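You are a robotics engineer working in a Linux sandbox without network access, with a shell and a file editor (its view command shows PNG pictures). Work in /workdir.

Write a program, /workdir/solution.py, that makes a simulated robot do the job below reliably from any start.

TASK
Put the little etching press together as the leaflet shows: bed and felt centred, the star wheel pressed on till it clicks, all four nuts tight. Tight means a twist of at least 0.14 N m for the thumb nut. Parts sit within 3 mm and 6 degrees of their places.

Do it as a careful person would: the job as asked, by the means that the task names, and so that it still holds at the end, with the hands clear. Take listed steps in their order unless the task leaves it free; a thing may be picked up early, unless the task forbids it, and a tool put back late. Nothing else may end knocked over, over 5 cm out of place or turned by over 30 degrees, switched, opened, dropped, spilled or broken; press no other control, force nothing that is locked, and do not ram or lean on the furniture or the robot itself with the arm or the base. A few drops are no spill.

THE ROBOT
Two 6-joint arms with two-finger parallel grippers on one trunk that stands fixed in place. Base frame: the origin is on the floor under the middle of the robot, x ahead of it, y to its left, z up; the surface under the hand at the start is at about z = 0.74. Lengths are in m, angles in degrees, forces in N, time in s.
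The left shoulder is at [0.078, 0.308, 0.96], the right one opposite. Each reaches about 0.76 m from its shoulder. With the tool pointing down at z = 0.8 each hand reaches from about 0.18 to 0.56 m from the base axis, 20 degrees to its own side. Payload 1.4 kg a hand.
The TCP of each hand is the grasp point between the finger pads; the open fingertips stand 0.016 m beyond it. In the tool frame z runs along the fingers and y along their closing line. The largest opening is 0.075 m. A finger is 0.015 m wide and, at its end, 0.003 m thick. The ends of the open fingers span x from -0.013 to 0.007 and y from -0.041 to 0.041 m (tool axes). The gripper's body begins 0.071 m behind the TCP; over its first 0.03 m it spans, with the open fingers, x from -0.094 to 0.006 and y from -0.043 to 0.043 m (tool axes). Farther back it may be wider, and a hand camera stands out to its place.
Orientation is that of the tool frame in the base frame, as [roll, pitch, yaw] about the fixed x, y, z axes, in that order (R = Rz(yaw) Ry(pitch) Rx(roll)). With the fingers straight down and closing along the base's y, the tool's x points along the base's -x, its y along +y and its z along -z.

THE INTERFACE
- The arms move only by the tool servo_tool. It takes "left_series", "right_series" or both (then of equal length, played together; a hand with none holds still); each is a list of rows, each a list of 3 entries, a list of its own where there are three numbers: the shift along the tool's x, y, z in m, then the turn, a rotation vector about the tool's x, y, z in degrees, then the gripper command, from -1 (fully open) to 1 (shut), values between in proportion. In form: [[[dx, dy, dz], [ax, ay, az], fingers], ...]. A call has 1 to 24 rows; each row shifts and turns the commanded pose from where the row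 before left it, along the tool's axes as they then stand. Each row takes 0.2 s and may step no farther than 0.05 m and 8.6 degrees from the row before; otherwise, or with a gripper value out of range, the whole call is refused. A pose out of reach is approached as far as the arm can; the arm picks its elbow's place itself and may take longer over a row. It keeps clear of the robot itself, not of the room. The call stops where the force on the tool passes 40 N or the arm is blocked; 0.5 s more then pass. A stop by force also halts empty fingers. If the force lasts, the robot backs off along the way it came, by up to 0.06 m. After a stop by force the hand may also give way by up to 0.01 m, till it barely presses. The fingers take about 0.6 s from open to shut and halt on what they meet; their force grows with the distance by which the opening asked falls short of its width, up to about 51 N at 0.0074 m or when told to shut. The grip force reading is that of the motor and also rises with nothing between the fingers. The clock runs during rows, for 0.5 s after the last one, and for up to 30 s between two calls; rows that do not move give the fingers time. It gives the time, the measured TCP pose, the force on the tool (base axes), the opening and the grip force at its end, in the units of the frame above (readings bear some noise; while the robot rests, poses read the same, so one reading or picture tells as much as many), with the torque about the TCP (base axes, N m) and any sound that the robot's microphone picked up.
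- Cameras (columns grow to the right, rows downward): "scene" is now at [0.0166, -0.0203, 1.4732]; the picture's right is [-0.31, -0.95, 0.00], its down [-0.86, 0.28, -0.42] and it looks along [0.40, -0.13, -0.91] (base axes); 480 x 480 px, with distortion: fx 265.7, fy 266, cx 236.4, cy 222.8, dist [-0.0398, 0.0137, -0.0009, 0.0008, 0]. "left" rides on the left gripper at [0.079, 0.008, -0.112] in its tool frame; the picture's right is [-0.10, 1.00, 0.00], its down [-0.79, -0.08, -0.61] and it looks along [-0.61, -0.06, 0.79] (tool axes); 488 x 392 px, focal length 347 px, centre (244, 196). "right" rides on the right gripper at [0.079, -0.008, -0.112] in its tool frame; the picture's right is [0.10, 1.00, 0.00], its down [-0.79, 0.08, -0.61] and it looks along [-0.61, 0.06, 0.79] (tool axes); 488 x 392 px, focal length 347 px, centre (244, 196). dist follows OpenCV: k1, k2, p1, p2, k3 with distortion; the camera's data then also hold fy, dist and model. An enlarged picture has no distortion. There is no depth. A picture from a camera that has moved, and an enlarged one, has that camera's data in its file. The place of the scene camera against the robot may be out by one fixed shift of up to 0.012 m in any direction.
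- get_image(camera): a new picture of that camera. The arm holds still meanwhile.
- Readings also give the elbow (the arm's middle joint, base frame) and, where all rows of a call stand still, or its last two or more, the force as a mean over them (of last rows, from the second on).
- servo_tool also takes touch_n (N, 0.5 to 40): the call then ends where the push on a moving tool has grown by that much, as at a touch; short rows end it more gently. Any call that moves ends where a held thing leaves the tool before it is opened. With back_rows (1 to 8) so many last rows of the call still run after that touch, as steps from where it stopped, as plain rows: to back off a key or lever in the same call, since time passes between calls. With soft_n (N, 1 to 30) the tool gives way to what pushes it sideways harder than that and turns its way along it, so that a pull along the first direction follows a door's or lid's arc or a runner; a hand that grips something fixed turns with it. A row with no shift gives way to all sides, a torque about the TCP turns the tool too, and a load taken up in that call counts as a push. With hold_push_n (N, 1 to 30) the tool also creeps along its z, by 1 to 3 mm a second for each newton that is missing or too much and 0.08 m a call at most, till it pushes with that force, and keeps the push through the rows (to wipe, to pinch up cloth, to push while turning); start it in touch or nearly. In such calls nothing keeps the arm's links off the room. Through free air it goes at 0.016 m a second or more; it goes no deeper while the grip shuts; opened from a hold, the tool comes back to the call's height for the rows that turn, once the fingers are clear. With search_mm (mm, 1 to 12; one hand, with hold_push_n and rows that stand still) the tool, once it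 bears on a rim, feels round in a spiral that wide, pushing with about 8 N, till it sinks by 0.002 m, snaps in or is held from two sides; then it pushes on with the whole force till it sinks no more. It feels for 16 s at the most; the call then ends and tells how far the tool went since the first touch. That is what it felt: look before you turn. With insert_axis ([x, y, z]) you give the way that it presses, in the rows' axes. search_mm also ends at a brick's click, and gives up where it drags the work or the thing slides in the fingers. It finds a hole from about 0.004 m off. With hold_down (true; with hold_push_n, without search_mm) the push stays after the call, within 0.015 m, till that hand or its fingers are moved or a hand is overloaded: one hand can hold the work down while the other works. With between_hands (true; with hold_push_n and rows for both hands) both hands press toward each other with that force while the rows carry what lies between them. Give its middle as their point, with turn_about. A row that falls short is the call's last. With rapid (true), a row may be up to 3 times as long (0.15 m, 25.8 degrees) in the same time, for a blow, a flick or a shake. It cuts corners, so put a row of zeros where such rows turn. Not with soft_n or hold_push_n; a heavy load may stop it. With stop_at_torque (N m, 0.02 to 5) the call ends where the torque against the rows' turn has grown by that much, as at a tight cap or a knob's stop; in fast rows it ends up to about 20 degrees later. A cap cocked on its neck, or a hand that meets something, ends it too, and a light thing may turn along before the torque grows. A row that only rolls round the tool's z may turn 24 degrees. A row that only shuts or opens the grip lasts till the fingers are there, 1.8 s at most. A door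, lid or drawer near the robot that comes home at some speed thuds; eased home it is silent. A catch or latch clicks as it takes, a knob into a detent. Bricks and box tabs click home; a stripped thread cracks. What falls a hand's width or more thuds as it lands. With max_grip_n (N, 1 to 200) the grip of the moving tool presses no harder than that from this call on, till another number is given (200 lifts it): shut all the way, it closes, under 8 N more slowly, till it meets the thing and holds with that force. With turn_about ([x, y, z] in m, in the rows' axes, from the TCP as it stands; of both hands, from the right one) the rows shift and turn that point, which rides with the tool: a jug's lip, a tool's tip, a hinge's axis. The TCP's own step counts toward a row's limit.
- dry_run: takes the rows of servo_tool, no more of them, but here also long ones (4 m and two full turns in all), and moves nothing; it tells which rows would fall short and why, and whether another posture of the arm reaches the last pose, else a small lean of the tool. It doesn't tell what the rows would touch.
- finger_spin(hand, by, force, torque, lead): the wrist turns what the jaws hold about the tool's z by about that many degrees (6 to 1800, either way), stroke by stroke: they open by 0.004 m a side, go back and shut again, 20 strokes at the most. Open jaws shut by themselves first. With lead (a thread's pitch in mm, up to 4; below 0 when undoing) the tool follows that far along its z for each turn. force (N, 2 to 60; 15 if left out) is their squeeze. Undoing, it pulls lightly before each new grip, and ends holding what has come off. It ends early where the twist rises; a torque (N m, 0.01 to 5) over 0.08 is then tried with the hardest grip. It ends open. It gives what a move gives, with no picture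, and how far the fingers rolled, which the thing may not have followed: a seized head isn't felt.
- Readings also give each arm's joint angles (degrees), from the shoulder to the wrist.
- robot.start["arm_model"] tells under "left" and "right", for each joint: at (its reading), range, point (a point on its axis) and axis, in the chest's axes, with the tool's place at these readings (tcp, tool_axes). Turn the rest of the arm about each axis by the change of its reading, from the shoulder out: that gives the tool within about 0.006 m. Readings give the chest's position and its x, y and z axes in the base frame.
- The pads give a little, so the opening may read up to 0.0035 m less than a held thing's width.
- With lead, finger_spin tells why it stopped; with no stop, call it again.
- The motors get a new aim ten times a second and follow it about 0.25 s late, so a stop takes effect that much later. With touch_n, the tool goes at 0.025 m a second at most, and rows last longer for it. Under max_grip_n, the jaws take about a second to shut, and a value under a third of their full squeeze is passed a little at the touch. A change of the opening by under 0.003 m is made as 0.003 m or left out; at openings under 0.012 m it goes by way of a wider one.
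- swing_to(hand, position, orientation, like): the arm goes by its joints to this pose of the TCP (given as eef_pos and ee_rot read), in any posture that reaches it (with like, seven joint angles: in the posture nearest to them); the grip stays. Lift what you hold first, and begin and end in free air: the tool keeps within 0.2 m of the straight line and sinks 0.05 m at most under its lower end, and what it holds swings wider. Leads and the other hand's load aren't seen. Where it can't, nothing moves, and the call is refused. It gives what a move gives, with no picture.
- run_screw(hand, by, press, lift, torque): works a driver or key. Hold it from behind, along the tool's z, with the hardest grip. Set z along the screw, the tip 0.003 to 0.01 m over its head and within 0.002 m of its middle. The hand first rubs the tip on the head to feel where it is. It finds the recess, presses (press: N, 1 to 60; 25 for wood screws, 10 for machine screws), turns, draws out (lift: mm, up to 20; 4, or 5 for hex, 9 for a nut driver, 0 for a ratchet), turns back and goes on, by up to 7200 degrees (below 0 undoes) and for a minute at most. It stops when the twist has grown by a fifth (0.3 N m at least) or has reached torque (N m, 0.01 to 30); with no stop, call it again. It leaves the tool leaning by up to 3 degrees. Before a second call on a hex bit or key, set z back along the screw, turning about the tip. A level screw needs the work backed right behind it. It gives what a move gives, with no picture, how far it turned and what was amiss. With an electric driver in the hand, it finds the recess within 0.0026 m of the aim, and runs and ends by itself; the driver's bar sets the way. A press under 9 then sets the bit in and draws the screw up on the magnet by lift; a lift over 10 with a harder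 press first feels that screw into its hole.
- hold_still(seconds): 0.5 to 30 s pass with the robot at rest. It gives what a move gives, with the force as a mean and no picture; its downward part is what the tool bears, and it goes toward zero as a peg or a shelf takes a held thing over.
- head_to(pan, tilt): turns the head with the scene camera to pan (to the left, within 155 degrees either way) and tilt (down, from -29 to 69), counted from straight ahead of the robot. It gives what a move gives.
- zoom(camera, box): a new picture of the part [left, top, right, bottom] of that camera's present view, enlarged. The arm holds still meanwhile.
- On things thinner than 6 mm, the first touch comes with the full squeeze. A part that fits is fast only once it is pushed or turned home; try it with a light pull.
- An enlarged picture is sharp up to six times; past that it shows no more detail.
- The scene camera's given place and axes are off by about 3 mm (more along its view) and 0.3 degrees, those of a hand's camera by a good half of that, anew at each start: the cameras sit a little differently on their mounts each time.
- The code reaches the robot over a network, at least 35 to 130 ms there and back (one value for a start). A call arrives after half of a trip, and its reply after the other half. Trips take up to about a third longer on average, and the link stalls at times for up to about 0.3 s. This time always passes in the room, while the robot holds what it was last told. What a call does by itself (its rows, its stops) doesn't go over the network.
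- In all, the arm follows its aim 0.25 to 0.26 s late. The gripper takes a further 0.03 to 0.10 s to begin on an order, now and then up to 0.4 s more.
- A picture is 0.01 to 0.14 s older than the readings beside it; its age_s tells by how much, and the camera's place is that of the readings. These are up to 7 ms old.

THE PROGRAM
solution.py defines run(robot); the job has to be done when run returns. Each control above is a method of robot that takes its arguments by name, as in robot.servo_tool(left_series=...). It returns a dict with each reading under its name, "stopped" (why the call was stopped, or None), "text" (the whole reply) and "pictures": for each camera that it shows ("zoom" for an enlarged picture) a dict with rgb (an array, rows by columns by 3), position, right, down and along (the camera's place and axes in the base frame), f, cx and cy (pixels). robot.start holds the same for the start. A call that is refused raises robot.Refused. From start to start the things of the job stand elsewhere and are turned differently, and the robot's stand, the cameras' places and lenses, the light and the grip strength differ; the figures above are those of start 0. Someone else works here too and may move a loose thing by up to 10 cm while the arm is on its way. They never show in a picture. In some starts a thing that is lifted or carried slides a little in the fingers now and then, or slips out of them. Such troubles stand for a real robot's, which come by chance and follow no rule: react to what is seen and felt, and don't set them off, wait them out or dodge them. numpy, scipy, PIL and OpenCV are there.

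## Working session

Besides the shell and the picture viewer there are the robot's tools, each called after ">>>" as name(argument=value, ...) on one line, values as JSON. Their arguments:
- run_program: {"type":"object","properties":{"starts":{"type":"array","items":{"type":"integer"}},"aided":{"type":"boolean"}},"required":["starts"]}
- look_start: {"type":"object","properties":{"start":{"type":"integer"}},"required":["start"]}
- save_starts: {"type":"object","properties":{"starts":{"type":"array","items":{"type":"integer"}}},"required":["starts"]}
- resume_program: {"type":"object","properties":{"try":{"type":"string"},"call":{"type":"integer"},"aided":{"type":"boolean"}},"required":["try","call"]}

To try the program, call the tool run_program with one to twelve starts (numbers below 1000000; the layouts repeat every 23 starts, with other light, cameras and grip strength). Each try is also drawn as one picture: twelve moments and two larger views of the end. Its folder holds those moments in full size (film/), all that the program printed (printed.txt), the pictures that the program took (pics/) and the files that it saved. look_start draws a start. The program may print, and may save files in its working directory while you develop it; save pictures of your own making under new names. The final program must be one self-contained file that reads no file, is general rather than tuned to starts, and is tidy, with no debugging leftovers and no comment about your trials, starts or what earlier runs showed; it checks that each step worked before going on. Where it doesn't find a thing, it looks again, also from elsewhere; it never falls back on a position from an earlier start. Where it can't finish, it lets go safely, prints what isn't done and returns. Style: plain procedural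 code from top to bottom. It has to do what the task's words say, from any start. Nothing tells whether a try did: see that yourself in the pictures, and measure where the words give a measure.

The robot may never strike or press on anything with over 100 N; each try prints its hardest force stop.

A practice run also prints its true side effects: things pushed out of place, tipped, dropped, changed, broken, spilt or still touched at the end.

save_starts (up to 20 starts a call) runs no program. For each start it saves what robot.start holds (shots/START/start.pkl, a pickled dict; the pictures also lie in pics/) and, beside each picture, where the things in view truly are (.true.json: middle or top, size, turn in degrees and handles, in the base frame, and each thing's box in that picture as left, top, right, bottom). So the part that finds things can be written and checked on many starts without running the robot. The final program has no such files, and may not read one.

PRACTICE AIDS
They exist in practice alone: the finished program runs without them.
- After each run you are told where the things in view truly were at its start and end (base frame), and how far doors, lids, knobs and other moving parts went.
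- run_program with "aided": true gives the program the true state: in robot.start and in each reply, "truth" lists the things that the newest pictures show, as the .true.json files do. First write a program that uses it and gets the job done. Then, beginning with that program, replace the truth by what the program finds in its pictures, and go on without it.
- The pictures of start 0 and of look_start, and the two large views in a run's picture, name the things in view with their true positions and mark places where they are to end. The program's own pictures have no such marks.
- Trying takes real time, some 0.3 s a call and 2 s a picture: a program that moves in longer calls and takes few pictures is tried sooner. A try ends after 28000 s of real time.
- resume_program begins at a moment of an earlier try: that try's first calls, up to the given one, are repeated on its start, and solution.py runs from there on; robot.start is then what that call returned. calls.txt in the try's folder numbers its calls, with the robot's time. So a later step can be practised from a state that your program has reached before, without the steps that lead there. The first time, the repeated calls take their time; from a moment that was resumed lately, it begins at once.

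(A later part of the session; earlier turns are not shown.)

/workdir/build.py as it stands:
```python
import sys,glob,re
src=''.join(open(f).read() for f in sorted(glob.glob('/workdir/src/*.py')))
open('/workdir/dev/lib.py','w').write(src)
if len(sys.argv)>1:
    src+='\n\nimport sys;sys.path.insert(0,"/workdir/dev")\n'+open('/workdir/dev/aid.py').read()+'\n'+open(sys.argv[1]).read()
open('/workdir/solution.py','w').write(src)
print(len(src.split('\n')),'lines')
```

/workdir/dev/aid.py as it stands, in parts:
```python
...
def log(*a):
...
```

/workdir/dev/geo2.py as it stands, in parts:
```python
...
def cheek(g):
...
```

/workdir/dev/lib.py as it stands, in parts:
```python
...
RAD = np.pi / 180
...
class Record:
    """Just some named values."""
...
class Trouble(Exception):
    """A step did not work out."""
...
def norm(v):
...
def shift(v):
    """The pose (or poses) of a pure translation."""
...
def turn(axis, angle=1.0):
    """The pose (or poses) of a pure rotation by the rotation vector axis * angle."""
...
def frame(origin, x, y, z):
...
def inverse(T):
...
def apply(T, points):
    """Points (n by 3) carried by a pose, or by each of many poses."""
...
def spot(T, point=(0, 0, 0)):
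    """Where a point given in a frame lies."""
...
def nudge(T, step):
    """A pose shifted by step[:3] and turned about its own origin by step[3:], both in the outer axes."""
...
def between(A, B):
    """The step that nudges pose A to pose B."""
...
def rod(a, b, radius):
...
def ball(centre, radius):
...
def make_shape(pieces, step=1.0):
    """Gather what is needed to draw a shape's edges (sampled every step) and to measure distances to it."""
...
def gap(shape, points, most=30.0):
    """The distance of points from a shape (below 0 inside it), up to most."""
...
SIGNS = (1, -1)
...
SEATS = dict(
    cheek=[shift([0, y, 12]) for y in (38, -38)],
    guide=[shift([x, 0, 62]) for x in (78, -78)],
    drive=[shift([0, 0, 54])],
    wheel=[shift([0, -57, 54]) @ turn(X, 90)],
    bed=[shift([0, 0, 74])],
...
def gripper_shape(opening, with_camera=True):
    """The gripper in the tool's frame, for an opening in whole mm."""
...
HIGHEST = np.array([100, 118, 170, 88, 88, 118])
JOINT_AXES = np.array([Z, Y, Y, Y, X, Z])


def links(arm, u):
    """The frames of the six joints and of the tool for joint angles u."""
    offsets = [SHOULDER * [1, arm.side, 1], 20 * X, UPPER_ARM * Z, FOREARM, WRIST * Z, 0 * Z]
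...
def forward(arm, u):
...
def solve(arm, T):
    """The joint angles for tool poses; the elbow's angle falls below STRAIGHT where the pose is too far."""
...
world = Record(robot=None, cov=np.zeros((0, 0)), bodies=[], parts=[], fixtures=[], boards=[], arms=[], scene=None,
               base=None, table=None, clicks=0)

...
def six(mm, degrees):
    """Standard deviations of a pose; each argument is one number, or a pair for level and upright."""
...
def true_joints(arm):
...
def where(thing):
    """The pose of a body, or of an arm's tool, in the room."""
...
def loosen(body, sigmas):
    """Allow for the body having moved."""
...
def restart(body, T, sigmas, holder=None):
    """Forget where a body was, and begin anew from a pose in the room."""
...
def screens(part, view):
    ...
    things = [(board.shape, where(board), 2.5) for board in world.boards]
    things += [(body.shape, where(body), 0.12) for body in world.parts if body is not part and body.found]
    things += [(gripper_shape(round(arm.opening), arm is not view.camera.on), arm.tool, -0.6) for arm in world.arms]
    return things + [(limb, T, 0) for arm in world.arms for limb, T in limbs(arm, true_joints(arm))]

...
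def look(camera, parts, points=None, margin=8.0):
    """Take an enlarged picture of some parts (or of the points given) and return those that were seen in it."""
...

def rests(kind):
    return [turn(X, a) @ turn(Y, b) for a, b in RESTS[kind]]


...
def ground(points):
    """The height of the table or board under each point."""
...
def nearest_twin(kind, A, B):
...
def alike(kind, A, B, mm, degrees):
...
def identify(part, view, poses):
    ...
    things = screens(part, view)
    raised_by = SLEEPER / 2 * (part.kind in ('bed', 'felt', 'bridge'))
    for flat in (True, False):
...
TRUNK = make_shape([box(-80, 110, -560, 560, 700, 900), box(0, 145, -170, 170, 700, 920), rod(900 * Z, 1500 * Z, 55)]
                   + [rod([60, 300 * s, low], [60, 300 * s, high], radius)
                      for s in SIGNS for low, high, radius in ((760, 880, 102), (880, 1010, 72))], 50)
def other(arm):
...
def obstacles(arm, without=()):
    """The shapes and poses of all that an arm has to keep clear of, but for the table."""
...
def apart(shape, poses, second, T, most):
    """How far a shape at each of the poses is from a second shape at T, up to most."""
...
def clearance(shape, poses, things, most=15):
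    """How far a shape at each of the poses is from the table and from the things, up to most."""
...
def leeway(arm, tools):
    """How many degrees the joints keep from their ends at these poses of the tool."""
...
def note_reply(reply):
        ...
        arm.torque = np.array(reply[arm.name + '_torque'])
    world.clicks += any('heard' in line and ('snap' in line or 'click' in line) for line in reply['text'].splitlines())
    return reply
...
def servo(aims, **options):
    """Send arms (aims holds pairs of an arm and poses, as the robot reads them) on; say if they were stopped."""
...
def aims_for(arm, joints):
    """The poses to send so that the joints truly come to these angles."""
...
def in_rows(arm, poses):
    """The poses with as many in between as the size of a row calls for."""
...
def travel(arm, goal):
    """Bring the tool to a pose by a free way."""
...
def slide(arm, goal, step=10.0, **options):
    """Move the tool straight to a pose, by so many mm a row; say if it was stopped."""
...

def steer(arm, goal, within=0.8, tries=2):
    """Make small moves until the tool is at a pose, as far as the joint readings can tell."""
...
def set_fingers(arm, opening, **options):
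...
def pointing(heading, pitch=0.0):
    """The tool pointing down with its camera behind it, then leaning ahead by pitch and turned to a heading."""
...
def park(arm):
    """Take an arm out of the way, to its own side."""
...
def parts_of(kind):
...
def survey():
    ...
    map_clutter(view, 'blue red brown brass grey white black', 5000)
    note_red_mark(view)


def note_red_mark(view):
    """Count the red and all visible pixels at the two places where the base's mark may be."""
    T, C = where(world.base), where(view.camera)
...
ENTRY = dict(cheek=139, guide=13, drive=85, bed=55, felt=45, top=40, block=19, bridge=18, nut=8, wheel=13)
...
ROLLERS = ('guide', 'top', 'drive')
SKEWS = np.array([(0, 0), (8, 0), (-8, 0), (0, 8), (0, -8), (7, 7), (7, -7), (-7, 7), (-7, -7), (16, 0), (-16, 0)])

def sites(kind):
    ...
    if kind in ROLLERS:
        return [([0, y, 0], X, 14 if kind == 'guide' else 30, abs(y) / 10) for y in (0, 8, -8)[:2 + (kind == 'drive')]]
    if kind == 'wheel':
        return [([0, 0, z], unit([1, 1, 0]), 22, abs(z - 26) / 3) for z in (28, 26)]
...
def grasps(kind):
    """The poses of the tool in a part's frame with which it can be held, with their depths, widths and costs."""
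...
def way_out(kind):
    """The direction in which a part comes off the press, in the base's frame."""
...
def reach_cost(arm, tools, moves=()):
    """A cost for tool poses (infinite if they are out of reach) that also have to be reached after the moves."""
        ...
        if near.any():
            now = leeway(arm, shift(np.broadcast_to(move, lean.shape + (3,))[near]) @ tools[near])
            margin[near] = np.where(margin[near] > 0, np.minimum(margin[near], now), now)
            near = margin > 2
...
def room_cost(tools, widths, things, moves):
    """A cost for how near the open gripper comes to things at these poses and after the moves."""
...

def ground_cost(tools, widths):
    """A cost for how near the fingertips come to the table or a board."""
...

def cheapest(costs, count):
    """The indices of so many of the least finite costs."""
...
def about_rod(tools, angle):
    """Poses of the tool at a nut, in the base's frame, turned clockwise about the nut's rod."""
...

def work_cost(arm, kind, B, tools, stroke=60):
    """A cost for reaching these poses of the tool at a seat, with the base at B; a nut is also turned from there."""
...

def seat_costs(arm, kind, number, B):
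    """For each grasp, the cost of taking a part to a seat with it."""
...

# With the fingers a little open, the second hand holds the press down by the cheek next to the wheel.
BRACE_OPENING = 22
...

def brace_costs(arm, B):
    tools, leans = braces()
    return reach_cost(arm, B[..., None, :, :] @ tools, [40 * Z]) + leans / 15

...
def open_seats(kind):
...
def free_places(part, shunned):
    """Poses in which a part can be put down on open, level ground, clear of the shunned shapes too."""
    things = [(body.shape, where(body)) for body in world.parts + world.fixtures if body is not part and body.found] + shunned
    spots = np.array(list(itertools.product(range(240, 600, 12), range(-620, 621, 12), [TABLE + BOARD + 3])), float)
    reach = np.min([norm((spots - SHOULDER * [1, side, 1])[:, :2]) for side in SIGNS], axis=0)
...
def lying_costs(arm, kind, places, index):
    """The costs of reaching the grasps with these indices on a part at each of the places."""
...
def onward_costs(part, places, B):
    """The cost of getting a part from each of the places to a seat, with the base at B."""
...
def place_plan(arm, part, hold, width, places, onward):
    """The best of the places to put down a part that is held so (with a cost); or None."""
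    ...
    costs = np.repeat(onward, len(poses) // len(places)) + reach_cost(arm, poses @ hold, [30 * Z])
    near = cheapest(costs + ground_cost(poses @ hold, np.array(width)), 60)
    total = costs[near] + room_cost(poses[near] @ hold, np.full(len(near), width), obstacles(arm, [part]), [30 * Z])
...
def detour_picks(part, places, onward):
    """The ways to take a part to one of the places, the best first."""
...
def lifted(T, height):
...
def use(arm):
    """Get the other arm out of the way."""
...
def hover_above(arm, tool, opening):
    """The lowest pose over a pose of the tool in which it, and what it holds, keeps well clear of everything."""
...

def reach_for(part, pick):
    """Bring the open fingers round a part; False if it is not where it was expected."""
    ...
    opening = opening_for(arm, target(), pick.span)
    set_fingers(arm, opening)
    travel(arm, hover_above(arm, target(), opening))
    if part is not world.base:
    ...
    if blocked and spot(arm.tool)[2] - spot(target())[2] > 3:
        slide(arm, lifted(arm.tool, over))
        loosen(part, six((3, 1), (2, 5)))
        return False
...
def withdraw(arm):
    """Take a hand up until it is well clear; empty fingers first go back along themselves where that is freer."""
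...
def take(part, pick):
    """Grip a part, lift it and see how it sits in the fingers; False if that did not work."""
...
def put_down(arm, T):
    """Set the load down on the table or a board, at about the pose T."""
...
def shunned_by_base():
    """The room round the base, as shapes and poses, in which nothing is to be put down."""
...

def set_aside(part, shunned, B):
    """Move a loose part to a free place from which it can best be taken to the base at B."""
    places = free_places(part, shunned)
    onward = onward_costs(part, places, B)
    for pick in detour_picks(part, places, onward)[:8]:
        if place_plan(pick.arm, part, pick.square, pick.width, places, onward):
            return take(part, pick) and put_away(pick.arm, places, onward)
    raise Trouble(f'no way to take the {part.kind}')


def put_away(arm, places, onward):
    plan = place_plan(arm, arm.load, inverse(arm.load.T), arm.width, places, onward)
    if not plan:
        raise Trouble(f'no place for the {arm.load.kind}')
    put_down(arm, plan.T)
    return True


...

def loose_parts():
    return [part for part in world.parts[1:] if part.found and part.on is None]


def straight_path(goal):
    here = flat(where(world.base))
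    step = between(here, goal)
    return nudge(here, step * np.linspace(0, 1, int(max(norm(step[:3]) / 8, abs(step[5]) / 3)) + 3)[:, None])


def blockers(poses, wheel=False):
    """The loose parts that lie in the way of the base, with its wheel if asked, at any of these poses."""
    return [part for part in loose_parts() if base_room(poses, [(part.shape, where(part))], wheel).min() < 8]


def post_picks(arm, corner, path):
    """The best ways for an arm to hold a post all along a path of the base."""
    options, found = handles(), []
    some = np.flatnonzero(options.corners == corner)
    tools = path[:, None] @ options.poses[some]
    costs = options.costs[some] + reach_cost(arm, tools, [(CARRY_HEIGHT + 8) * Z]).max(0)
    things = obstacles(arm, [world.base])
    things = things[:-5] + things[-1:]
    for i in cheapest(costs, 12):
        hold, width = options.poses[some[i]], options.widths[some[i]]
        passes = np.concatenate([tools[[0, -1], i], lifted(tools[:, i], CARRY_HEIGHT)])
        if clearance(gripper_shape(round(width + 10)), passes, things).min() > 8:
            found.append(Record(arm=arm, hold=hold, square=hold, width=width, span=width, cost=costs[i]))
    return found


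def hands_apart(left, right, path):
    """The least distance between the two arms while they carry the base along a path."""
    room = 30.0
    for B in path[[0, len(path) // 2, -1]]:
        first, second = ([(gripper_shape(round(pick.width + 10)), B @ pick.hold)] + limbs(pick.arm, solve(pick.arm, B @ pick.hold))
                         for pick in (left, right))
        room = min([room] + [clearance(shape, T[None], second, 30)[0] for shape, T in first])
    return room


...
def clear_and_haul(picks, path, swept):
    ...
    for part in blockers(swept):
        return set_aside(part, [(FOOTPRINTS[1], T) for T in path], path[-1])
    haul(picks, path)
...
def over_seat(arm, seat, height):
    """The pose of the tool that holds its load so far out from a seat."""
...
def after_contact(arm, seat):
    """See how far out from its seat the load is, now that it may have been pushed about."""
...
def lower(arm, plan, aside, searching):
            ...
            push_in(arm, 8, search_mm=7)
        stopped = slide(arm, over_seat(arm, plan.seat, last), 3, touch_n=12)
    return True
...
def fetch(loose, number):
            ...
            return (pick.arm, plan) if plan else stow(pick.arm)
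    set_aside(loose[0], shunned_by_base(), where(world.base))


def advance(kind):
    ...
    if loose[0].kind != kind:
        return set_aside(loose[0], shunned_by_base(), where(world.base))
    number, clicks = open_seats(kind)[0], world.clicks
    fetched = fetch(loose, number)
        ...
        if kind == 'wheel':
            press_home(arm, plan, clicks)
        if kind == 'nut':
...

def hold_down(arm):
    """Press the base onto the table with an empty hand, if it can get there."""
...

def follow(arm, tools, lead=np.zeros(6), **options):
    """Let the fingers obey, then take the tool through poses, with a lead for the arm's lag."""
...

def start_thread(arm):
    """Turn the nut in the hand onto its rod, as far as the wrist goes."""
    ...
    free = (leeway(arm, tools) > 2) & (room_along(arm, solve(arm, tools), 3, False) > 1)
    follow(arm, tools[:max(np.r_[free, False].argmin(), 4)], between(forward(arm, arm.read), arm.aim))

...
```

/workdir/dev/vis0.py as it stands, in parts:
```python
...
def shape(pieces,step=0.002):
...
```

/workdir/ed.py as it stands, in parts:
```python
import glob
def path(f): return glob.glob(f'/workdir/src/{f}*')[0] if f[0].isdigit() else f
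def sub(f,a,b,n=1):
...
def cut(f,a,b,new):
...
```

View /tmp/a.png

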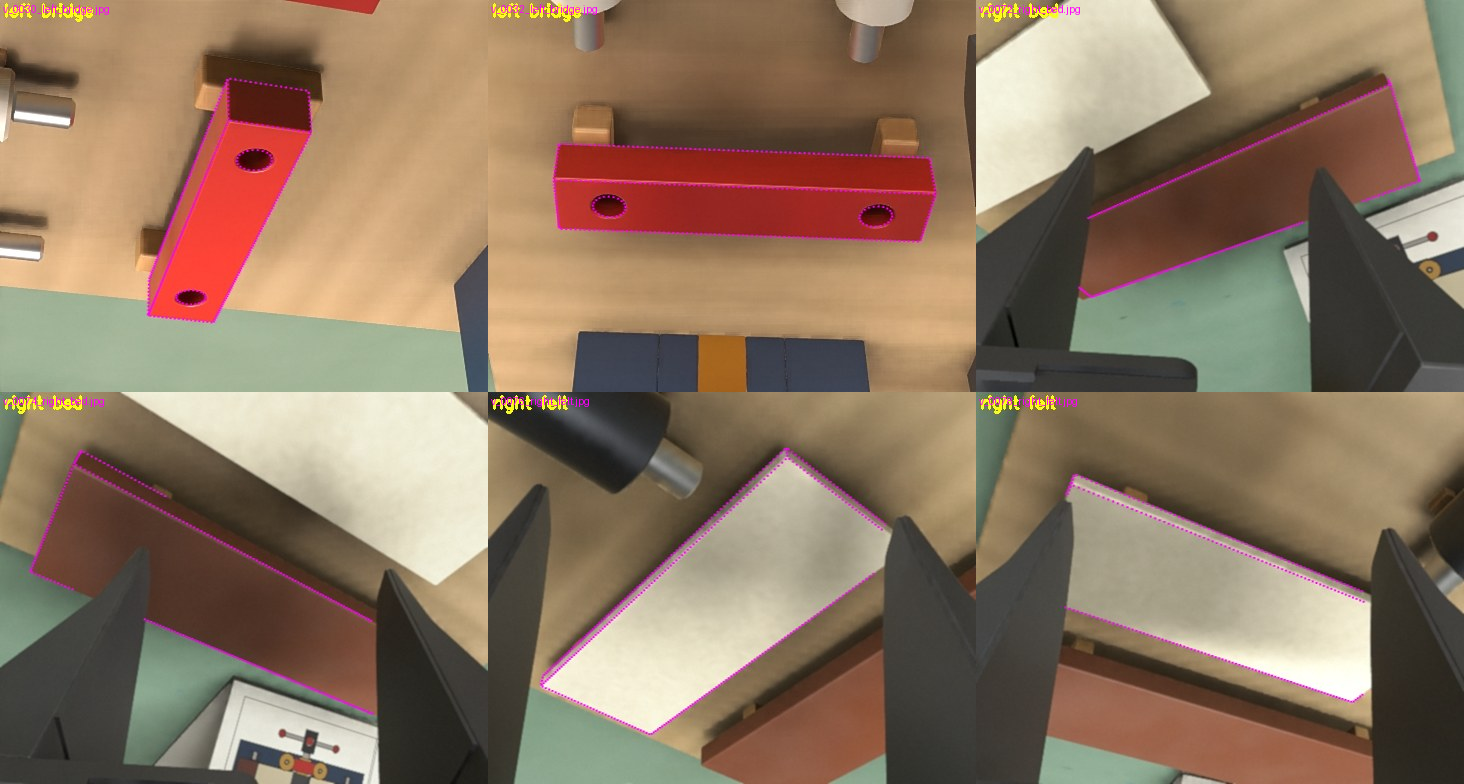

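```bash
cd /workdir && cat dev/x_nut.py; for r in runs/0*; do if grep -q -i "spin" $r/calls.txt 2>/dev/null; then echo "== $r"; grep -iE "spin|nut" $r/printed.txt | grep -v " see " | tail -25 | cut -c1-260; fi; done
```

```text
def run(robot):
    if not restore(robot):
        wake(Spy(robot));survey();arm=world.arms[1];calibrate(arm);log(settle_red_side(),world.red);save()
    arm=world.arms[1]
    nut=min(parts_of('nut'),key=lambda p:where(p)[1,3])
    B=where(world.base);seat=min(SEATS['nut'],key=lambda S:norm(spot(B@S)-[60,-300,900]));seat=lifted(seat,9)
    for _ in range(3):
        find_missing()
        c=direct_plan(nut,seat,where(nut),np.where(np.abs(grasps('nut').poses[:,2,2])>.999,0,np.inf));g=grasps('nut');log(c.arm.name,c.cost)
        ok=grip(c.arm,nut,g.poses[c.hold],g.widths[c.hold]);log('grip',ok,arm.opening,world.reply['right_grasp_force'])
        if ok: break
    slide(arm,lifted(arm.tool,30));look(arm.camera,[nut]);log(between(np.eye(4),inverse(nut.T)))
    c=seat_options(arm,nut,seat,inverse(nut.T)[None],np.array([23.2]),np.zeros(1))[0]
    travel(arm,over_seat(arm,c.seat,18));line_up(arm,c.seat,7);save()
    st=slide(arm,over_seat(arm,c.seat,-12),2,touch_n=3);log(st,seat_miss(nut,c.seat));measure(arm,[arm.camera]);log(seat_miss(nut,c.seat));save()
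    for by in (360,720):
        r=world.robot.finger_spin(hand='right',by=by,force=15,lead=1.0);note_reply(r);arm.aim=tool_reading(r,arm);log(r['text'][r['text'].find('head pan'):],arm.read,arm.force)
        if arm.load: arm.load=None;attach(nut,world.base)
        loosen(nut,six((1,4),(2,20)));look(arm.camera,[world.base,nut],apply(where(nut),nut.shape.corners*3));log(seat_miss(nut,c.seat))
== runs/008_start0
== runs/015_start0
[75 t123]   STOP finger_spin the jaws are shut, and hold nothing
[77 t126]   STOP finger_spin the jaws are shut, and hold nothing
== runs/017_start0
```

```bash
cd /workdir && for r in 015 017; do echo == $r; tail -28 runs/${r}_start0/printed.txt | cut -c1-330; grep -i spin runs/${r}_start0/calls.txt | head; done; grep -A12 -i spin runs/008_start0/printed.txt | head -20 | cut -c1-250
```

```text
== 015
right_grasp_force: 15.7
right_joint angles: [30.8, 7.6, 0.0, 112.2, 56.9, 96.2, -83.0]
right_elbow: [0.1068, -0.272, 1.2217]
chest position: [0.0001, 0.0001, 0.9598]
chest axes: [[1.0, 0.0, 0.0], [0.0, 1.0, 0.0], [0.0, 0.0, 1.0]]
head pan, tilt: [-17.9, 65.0]
fingers rolled: 0.0
strokes: 0
stopped: the jaws are shut, and hold nothing
[76 t123]    see right base True 0.73 n661 s3.3 [ 0.7  0.8  0.9  0.  -0.2  0.1] [-5.5  1.3  3.4]
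[76 t123]    see right nut False 0.38 n61 s4.0 [ 6.7  1.5  5.  -0.   1.3 -1.2] [  51.4 -363.5  143. ]
[76 t123] [-0.43  0.05  5.99 -0.16  0.34  0.18]
[77 t126]   STOP finger_spin the jaws are shut, and hold nothing
[77 t126] ean force: [1.62, 1.25, -0.51]
right_torque: [-0.02, 0.02, -0.04]
right_opening: 0.0
right_grasp_force: 15.8
right_joint angles: [30.8, 7.5, 0.0, 112.2, 56.8, 96.2, -83.0]
right_elbow: [0.1068, -0.272, 1.2217]
chest position: [0.0001, 0.0001, 0.9598]
chest axes: [[1.0, 0.0, 0.0], [0.0, 1.0, 0.0], [0.0, 0.0, 1.0]]
head pan, tilt: [-17.9, 65.0]
fingers rolled: 0.0
strokes: 0
stopped: the jaws are shut, and hold nothing
[78 t126]    see right base True 0.74 n661 s2.1 [-0.   0.   0.2 -0.1 -0.1  0. ] [-5.5  1.3  3.4]
[78 t126]    see right nut False 0.37 n71 s3.8 [ 6.5 -0.5 -1.5 -0.1  7.1  4.4] [  51.4 -363.6  143. ]
[78 t126] [-0.47  0.08  6.03 -0.17  0.33  0.19]
75 123.3 s finger_spin
77 125.9 s finger_spin
== 017
[48 t74]    slide right miss [ 0.8  1.1 -0.   0.  -0.2 -0.1] F [-0.8 -0.1 -0.6]
[49 t74]    see right base True 0.78 n918 s3.5 [ 1.2  0.8  1.7 -0.   0.1  0.1] [-7.4 -3.7 -1.3]
[49 t74]    see right nut True 0.84 n115 s0.9 [-0.3  0.3 -0.6  0.   0.2  0. ] [  47.8 -370.   149.2]
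[50 t74]    see scene base True 0.75 n936 s3.9 [-1.9  0.5  3.1 -0.2  0.1 -0. ] [-7.6 -4.  -1.3]
[50 t74]    see scene nut False 0.00 n0  [  47.8 -370.1  149.2]
[51 t76]    slide right miss [ 1.3 -0.3  0.1  0.1 -0.2 -0.4] F [-2.7 -1.1 -0.7]
[52 t77]    slide right miss [ 1.  -0.2 -0.   0.  -0.1 -0.3] F [-0.9  0.2 -0.1]
[53 t78]    slide right miss [-0.  -0.4 -0.5 -0.  -0.1 -0.1] F [-3.1 -1.1 -1.2]
[53 t78] checkpoint 
[54 t80]   STOP servo_tool stopped in row 6 (right hand): the force on the tool changed by as much as was asked; the commanded pose now lies on the row's line, as far along as the tool got
[54 t80]    slide right miss [ -0.6  -0.1 -13.9  -0.    0.1  -0. ] F [-3.  -0.6 -0.4]
[54 t80] stopped in row 6 (right hand): the force on the tool changed by as much as was asked; the commanded pose now lies on the row's line, as far along as the tool got [-0.57 -0.16 -1.91 -0.01  0.08 -0.02]
[55 t80]    see right base True 0.78 n928 s2.7 [ 0.3  0.   1.2  0.1  0.1 -0. ] [-7.6 -3.7 -1.3]
[55 t80]    see right nut True 0.85 n115 s1.9 [-0.3  0.3 -0.9  0.1  0.1 -0. ] [  49.1 -368.7  143.6]
[55 t80] [-0.33  0.09 -1.03  0.04 -0.05  0.12]
[55 t80] checkpoint 
[56 t98] head pan, tilt: [-17.9, 65.0]
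fingers rolled: 360.0
strokes: 3 [ 13.79  12.68 104.74  59.95   0.56  59.94] [ 0.09 -0.45 -0.42]
[57 t98]    see right base True 0.71 n450 s3.6 [-0.6  2.9  2.1  0.   0.1  0.3] [-6.9 -1.3 -1.2]
[57 t98]    see right nut True 0.82 n161 s2.9 [-4.4 -0.8 -1.8 -0.3  0.2  1.2] [  47.9 -368.   140.1]
[57 t98] [ 0.33  0.39  2.48  0.59  0.71 -4.77]
[58 t150] head pan, tilt: [-17.9, 65.0]
fingers rolled: 720.0
strokes: 5 [ 15.04  14.73 102.65  59.82   0.69  47.59] [ 2.43 -0.04 -0.35]
[59 t150]    see right base True 0.73 n567 s2.0 [ 0.8 -1.5  1.1  0.1 -0.2 -0.6] [-8.1 -4.6 -1.2]
[59 t150]    see right nut True 0.79 n160 s0.7 [ -0.2  -0.1  -0.9  -0.    0.  -11.8] [  48.  -369.6  139.3]
[59 t150] [ 0.21  0.31  3.33  0.7   0.59 10.08]
56 98.4 s finger_spin
58 149.9 s finger_spin
```

```bash
cd /workdir && grep -l slipped runs/*/printed.txt; grep -h -i "left the tool\|slipped\|leaves\|thud" runs/0[12]*/printed.txt runs/03*/printed.txt | cut -c1-200 | head; cat > /tmp/e1.py <<'E'
from ed import *
# ---- state
sub('40',"base=None, table=None, clicks=0)","base=None, table=None, racks=[], bumps=[], clicked=False)")
sub('60',"    world.clicks += any(","    world.clicked |= any(")
# ---- grasps
sub('70',"""        return [([0, y, 0], X, 14 if kind == 'guide' else 30, abs(y) / 10) for y in (0, 8, -8)[:2 + (kind == 'drive')]]""",
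"""        return [([0, y, 0], X, 14 if kind == 'guide' else 30, abs(y) / 10)
                for y in dict(guide=(0, 8, 19), top=(0, 8), drive=(0, 8, -8))[kind]]""")
sub('70',"""            now = leeway(arm, shift(np.broadcast_to(move, lean.shape + (3,))[near]) @ tools[near])
""","""            moved = shift(np.broadcast_to(move, lean.shape + (3,))[near]) @ tools[near]
            now = np.minimum(leeway(arm, moved), gap(TRUNK, apply(moved, CAMERA_AND_WRIST), 55.).min(-1) - 36)
""")
sub('70',"SKEWS = np.array(","CAMERA_AND_WRIST = np.array([[90, 0, -128.], [-44, 0, -195]])\nSKEWS = np.array(")
cut('70',"def ground_cost","def cheapest",'''def fingertips(tools, widths):
    """The corners of the open fingers' ends."""
    return np.stack([spot(tools, [x, 0, 16]) + s * (np.asarray(widths)[..., None] / 2 + 5) * tools[..., :3, 1]
                     for x in (-5, 7) for s in SIGNS])


def ground_cost(tools, widths):
    """A cost for how near the fingertips come to the ground, and to where they have met something unseen."""
    tips = fingertips(tools, widths)
    room = (tips[..., 2] - ground(tips)).min(0)
    bumps = sum(3 * np.exp(-(norm(tips - bump) / 9) ** 2).sum(0) for bump in world.bumps)
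    return np.where(room > 0.8, 0.25 * (7 - room).clip(0) ** 2 + bumps, np.inf)


''')
sub('72',"ground_cost(poses @ hold, np.array(width))","ground_cost(poses @ hold, width)")
cut('70',"def work_cost","def seat_costs",'''def push_lead(arm, u, B):
    """By how many degrees for each newton the joints' aims have to lead, to push the wheel along its shaft."""
    hub, way = spot(B, spot(SEATS['wheel'][0])), B[..., :3, 1]
    torques = [(np.cross(hub - spot(T), way) * (T[..., :3, :3] @ axis)).sum(-1) for T, axis in zip(links(arm, u), JOINT_AXES)]
    return np.stack(torques, -1) / 1000 / STIFFNESS


def work_cost(arm, kind, B, tools, stroke=60):
    """A cost for reaching these poses of the tool at a seat, with the base at B, and for pushing or turning there."""
    out = (B[..., :3, :3] @ way_out(kind)) * (ENTRY[kind] + 12)
    if kind == 'nut':
        return sum(reach_cost(arm, B @ about_rod(tools, stroke * share), [out]) for share in (0, 0.5, 1))
    costs = reach_cost(arm, B @ tools, [out])
    near = np.isfinite(costs)
    if kind == 'wheel' and near.any():
        u = solve(arm, (B @ tools)[near])
        lead = 32 * push_lead(arm, u, np.broadcast_to(B, near.shape + (4, 4))[near])
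        costs[near] += (norm(lead) / 12) ** 2 + (3 - leeway(arm, forward(arm, u + lead))).clip(0)
    return costs


''')
cut('70',"# With the fingers a little open","def brace_costs",'''# With the fingers a little open, the second hand holds the press down by a cheek.
BRACE_OPENING = 22


@functools.cache
def braces():
    """The poses of the tool, in the base's frame, that hold the press down, and their costs."""
    y, lean, heading = np.array(list(itertools.product((-38, 38), (0, 10, 20, 30), (90, 270)))).T
    tools = shift(y[:, None] * Y + 124 * Z) @ turn(X, -lean) @ pointing(heading) @ shift([-1, 0, -16])
    return tools, lean / 15 + (y > 0)


''')
sub('70',"""    tools, leans = braces()
    return reach_cost(arm, B[..., None, :, :] @ tools, [40 * Z]) + leans / 15""","""    tools, costs = braces()
    return (reach_cost(arm, B[..., None, :, :] @ tools, [40 * Z]) + costs).clip(max=25)""")
sub('30',"JOINT_AXES = np.array([Z, Y, Y, Y, X, Z])\n","JOINT_AXES = np.array([Z, Y, Y, Y, X, Z])\n\n# The torque (N m) of each joint's motor for each degree by which the joint trails its aim.\nSTIFFNESS = np.array([4.5, 5, 5, 0.18, 0.18, 0.18])\n")
# ---- places
sub('72',"""if body is not part and body.found] + shunned
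""","""if body is not part and body.found]
    things += shunned + world.racks
""")
sub('65',"""    note_red_mark(view)


def note_red""","""    note_red_mark(view)
    world.racks = [(part.shape, where(part)) for part in world.parts if part.found and part.kind in RACKED]


def note_red""")
sub('55',"\n\ndef rests(kind):","\n# Parts that are laid out on sleepers, and all those that leave sleepers or chocks behind.\nRAISED = ('bed', 'felt', 'bridge')\nRACKED = RAISED + ('drive', 'top')\n\n\ndef rests(kind):")
sub('55',"(part.kind in ('bed', 'felt', 'bridge'))","(part.kind in RAISED)",0)
sub('75',"""        slide(arm, lifted(arm.tool, over))
        loosen(""","""        world.bumps += list(fingertips(arm.tool, pick.span).reshape(2, 2, 3).mean(0))
        slide(arm, lifted(arm.tool, over))
        loosen(""")
sub('75',"""        set_fingers(arm, opening)
        slide(arm, hover_above(arm, arm.tool, opening))""","""        world.bumps += list(fingertips(arm.tool, pick.span).reshape(2, 2, 3).mean(0))
        set_fingers(arm, opening)
        slide(arm, hover_above(arm, arm.tool, opening))""")
sub('75',"world.bumps += list(fingertips(arm.tool, pick.span).reshape(2, 2, 3).mean(0))","note_bump(pick)",0)
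sub('75',"def reach_for(","""def note_bump(pick):
    \"\"\"Remember where the fingertips were when a grasp failed.\"\"\"
    world.bumps += list(fingertips(pick.arm.tool, pick.span).reshape(2, 2, 3).mean(0))


def reach_for(""")
cut('75',"def set_aside","def put_away",'''def set_aside(part, shunned, B):
    """Try to move a loose part to a free place from which it can best be taken to the base at B; False if there is no way."""
    places = free_places(part, shunned)
    onward = onward_costs(part, places, B)
    for pick in detour_picks(part, places, onward)[:8]:
        if place_plan(pick.arm, part, pick.square, pick.width, places, onward):
            if take(part, pick):
                put_away(pick.arm, places, onward)
            return True
    return False


''')
sub('75',"""    put_down(arm, plan.T)
    return True
""","""    put_down(arm, plan.T)
""")
open(path('75'),'a').write('''

def loose_parts():
    return [part for part in world.parts[1:] if part.found and part.on is None]


def take_costs(part, places):
    """The cost of reaching a part at each of the places, whatever lies around it."""
    index = np.arange(len(grasps(part.kind).costs))
    return np.min([lying_costs(arm, part.kind, places, index).min(1) for arm in world.arms], axis=0)


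def hooks(part):
    """Ways to swing an end of a long, flat part nearer with the shut fingers behind it, in the part's frame."""
    T, half, found = where(part), part.shape.high, []
    up = np.sign(T[2, 2])
    depth = min(6.5, spot(T)[2] + half[2] - ground(spot(T)[None])[0] - 1.5)
    others = [(neighbour.shape, where(neighbour)) for neighbour in world.parts if neighbour.found and neighbour is not part]
    for end, side, angle in itertools.product(SIGNS, SIGNS, (15, 25, 35, 45)):
        pivot = shift(-0.55 * end * half[0] * X)
        swings = pivot @ turn(Z, -end * side * np.linspace(0, angle, angle // 2)) @ inverse(pivot)
        after = T @ swings[-1:]
        nearer = spot(T)[0] - spot(after[0])[0]
        cost = min(onward_costs(part, after, where(world.base))[0], 20 + take_costs(part, after)[0]) + angle / 8 - nearer / 20
        cost += sum((4 - apart(part.shape, T @ swings, shape, A, 4)).max() / 2 for shape, A in others)
        for arm, lean in itertools.product(world.arms, range(10, 51, 10)):
            tip = [end * (half[0] - 14), side * (half[1] + 2.5 + depth * np.tan(lean * RAD)), up * (half[2] - depth)]
            tools = swings @ shift(tip) @ turn(X, 90 - 90 * up) @ pointing(90 * side * up, lean) @ shift([-7, 0, -16])
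            reach = reach_cost(arm, T @ tools, [25 * Z]).max()
            if nearer > 0 and reach < np.inf and clearance(gripper_shape(0), T @ tools[::2], obstacles(arm, [part])).min() > 1:
                found.append(Record(arm=arm, tools=tools, swing=swings[-1], cost=cost + reach + lean / 20))
    return found


def draw_nearer(part):
    """Try to swing a flat part that is out of reach toward the robot; False if there is no way."""
    hook = min(hooks(part) if part.kind in RAISED else [], key=lambda hook: hook.cost, default=None)
    if hook is None:
        return False
    arm, planned = hook.arm, where(part)
    use(arm)
    set_fingers(arm, 0, max_grip_n=15)
    travel(arm, lifted(planned @ hook.tools[0], 25))
    for height in (14, 8):
        loosen(part, six((2, 1), (1, 2)))
        part.found = bool(look(arm.camera, [part]))
        if not part.found or not alike(part.kind, where(part), planned, 14, 12):
            return True
        T = nearest_twin(part.kind, where(part), planned)
        steer(arm, lifted(T @ hook.tools[0], height))
    slide(arm, T @ hook.tools[0], 3, touch_n=3)
    follow(arm, T @ hook.tools[1:], touch_n=10)
    withdraw(arm)
    restart(part, T @ hook.swing, six(10, 10))
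    part.found = False
    return True


def get_at(part, shunned, B):
    """Set a part aside; if it cannot be taken, first draw it nearer or take away what lies next to it."""
    def distance(neighbour):
        return apart(neighbour.shape, where(neighbour)[None], part.shape, where(part), 70)[0]

    if set_aside(part, shunned, B) or draw_nearer(part):
        return
    around = (make_shape([ball(0 * Z, part.shape.radius + 60)], 50), where(part))
    for neighbour in sorted(loose_parts(), key=distance):
        if neighbour is not part and distance(neighbour) < 70 and set_aside(neighbour, shunned + [around], B):
            return
    part.found = False
    raise Trouble(f'no way to take the {part.kind}')
''')
sub('75',"make_shape([ball(0 * Z, part.shape.radius + 60)], 50), where(part))","make_shape([rod(-60 * Z, 60 * Z, part.shape.radius + 60)], 50), shift(spot(where(part))))")
cut('80',"def loose_parts","def straight_path","")
sub('80',"return set_aside(part,","return get_at(part,")
# follow moves to the motion section
cut('87',"def follow(","def start_thread","")
sub('60',"def steer(",'''def follow(arm, tools, lead=None, **options):
    """Let the fingers obey, then take the tool through poses, with the present or a given lead of the aim."""
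    lead = between(forward(arm, arm.read), arm.aim) if lead is None else lead
    poses = in_rows(arm, nudge(aims_for(arm, solve(arm, tools)), lead))
    return servo([(arm, [arm.aim] + poses + poses[-1:])], **options)


def steer(''')
sub('87',"4)], between(forward(arm, arm.read), arm.aim))","4)])")
# ---- seat
sub('85',"stopped = slide(arm, over_seat(arm, plan.seat, last), 3, touch_n=12)","stopped = slide(arm, over_seat(arm, plan.seat, last), 3, touch_n=6 if height > inside + 2 else 12)")
sub('85',"    set_aside(loose[0], shunned_by_base(), where(world.base))\n","    get_at(loose[0], shunned_by_base(), where(world.base))\n")
sub('85',"return set_aside(loose[0]","return get_at(loose[0]")
sub('85',"number, clicks = open_seats(kind)[0], world.clicks","number = open_seats(kind)[0]")
sub('85',"press_home(arm, plan, clicks)","press_home(arm, plan.seat)")
cut('87',"def hold_down","def start_thread",'''def hold_down(arm, shunned):
    """Press the base onto the table with an empty hand, clear of the shunned shapes; False if it cannot get there."""
    tools = where(world.base) @ braces()[0]
    costs = reach_cost(arm, tools, [40 * Z]) + braces()[1]
    costs += room_cost(lifted(tools, 8), np.full(len(tools), BRACE_OPENING - 7), obstacles(arm), [20 * Z, 45 * Z])
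    costs += (30 - clearance(gripper_shape(BRACE_OPENING), tools, shunned, 30)) / 3
    for i in cheapest(costs, 1):
        set_fingers(arm, BRACE_OPENING)
        travel(arm, lifted(tools[i], 45))
        look(arm.camera, [world.base] + parts_of('cheek'))
        steer(arm, lifted(where(world.base) @ braces()[0][i], 30), 1.5)
        steer(arm, lifted(where(world.base) @ braces()[0][i], 7), 1.5)
        slide(arm, lifted(arm.tool, -14), 3, touch_n=4)
        servo([(arm, [arm.aim] * 8)], hold_push_n=25, hold_down=True)
        return True
    return False


def press(arm, most):
    """Push the wheel along its shaft, harder and harder until it clicks, and ease off again.

    Each joint is given its share of the push, so that the soft wrist keeps its angles and the wheel stays straight.
    """
    wrist, start, trim = STIFFNESS < 1, arm.read, np.zeros(6)
    for push in np.arange(6, most + 1, 4):
        trim += 0.8 * (start - arm.read)
        aim = np.where(wrist, start + trim, arm.read) + push * push_lead(arm, arm.read, where(world.base))
        poses = in_rows(arm, [forward(arm, aim)])
        stopped = servo([(arm, poses + poses[-1:] * 2)])
        log('press', push, stopped, 'F', arm.force, 'T', arm.torque, 'moved', (arm.read - start).round(1), 'lead', (aim - arm.read).round(1), between(forward(arm, start), forward(arm, arm.read)).round(1))
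        if stopped or world.clicked or norm(spot(forward(arm, arm.read)) - spot(forward(arm, start))) > 25:
            break
    slack = np.where(wrist, start, arm.read - 0.3 * push * push_lead(arm, arm.read, where(world.base)))
    servo([(arm, in_rows(arm, forward(arm, np.linspace(solve(arm, arm.aim), slack, 10)[1:])))])


def press_home(arm, seat):
    """Press the wheel on until it clicks, with the other hand holding the base down if a light push does not do."""
    for most in (18, 42, 42):
        if world.clicked:
            return
        lead = push_lead(arm, arm.read, where(world.base))
        aims = [(gripper_shape(22), forward(arm, true_joints(arm) + push * lead)) for push in (0, 12, 24, 36)]
        braced = most > 20 and hold_down(other(arm), aims)
        press(arm, most)
        if braced:
            withdraw(other(arm))
            park(other(arm))
        loosen(world.base, six((2, 0.01), (0.01, 1)))
        after_contact(arm, seat)


''')
E
python3 /tmp/e1.py 2>&1 || PYTHONPATH=/workdir python3 /tmp/e1.py; python3 build.py dev/x_go.py
```

```text
runs/031_start0/printed.txt
[66 t166]   STOP servo_tool stopped in row 8 (right hand): the held thing left the tool; the commanded pose is now the measured one
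[45 t128]   STOP servo_tool stopped in row 6 (right hand): the held thing left the tool
[45 t128] TROUBLE the nut slipped out of the right hand
    raise Trouble(f'the {part.kind} slipped out of the {arm.name} hand')
<run_path>.Trouble: the nut slipped out of the right hand
[131 t303]   STOP servo_tool stopped in row 8 (left hand): the held thing left the tool
[131 t303] TROUBLE the cheek slipped out of the left hand
    raise Trouble(f'the {part.kind} slipped out of the {arm.name} hand')
<run_path>.Trouble: the cheek slipped out of the left hand
2781 lines
```

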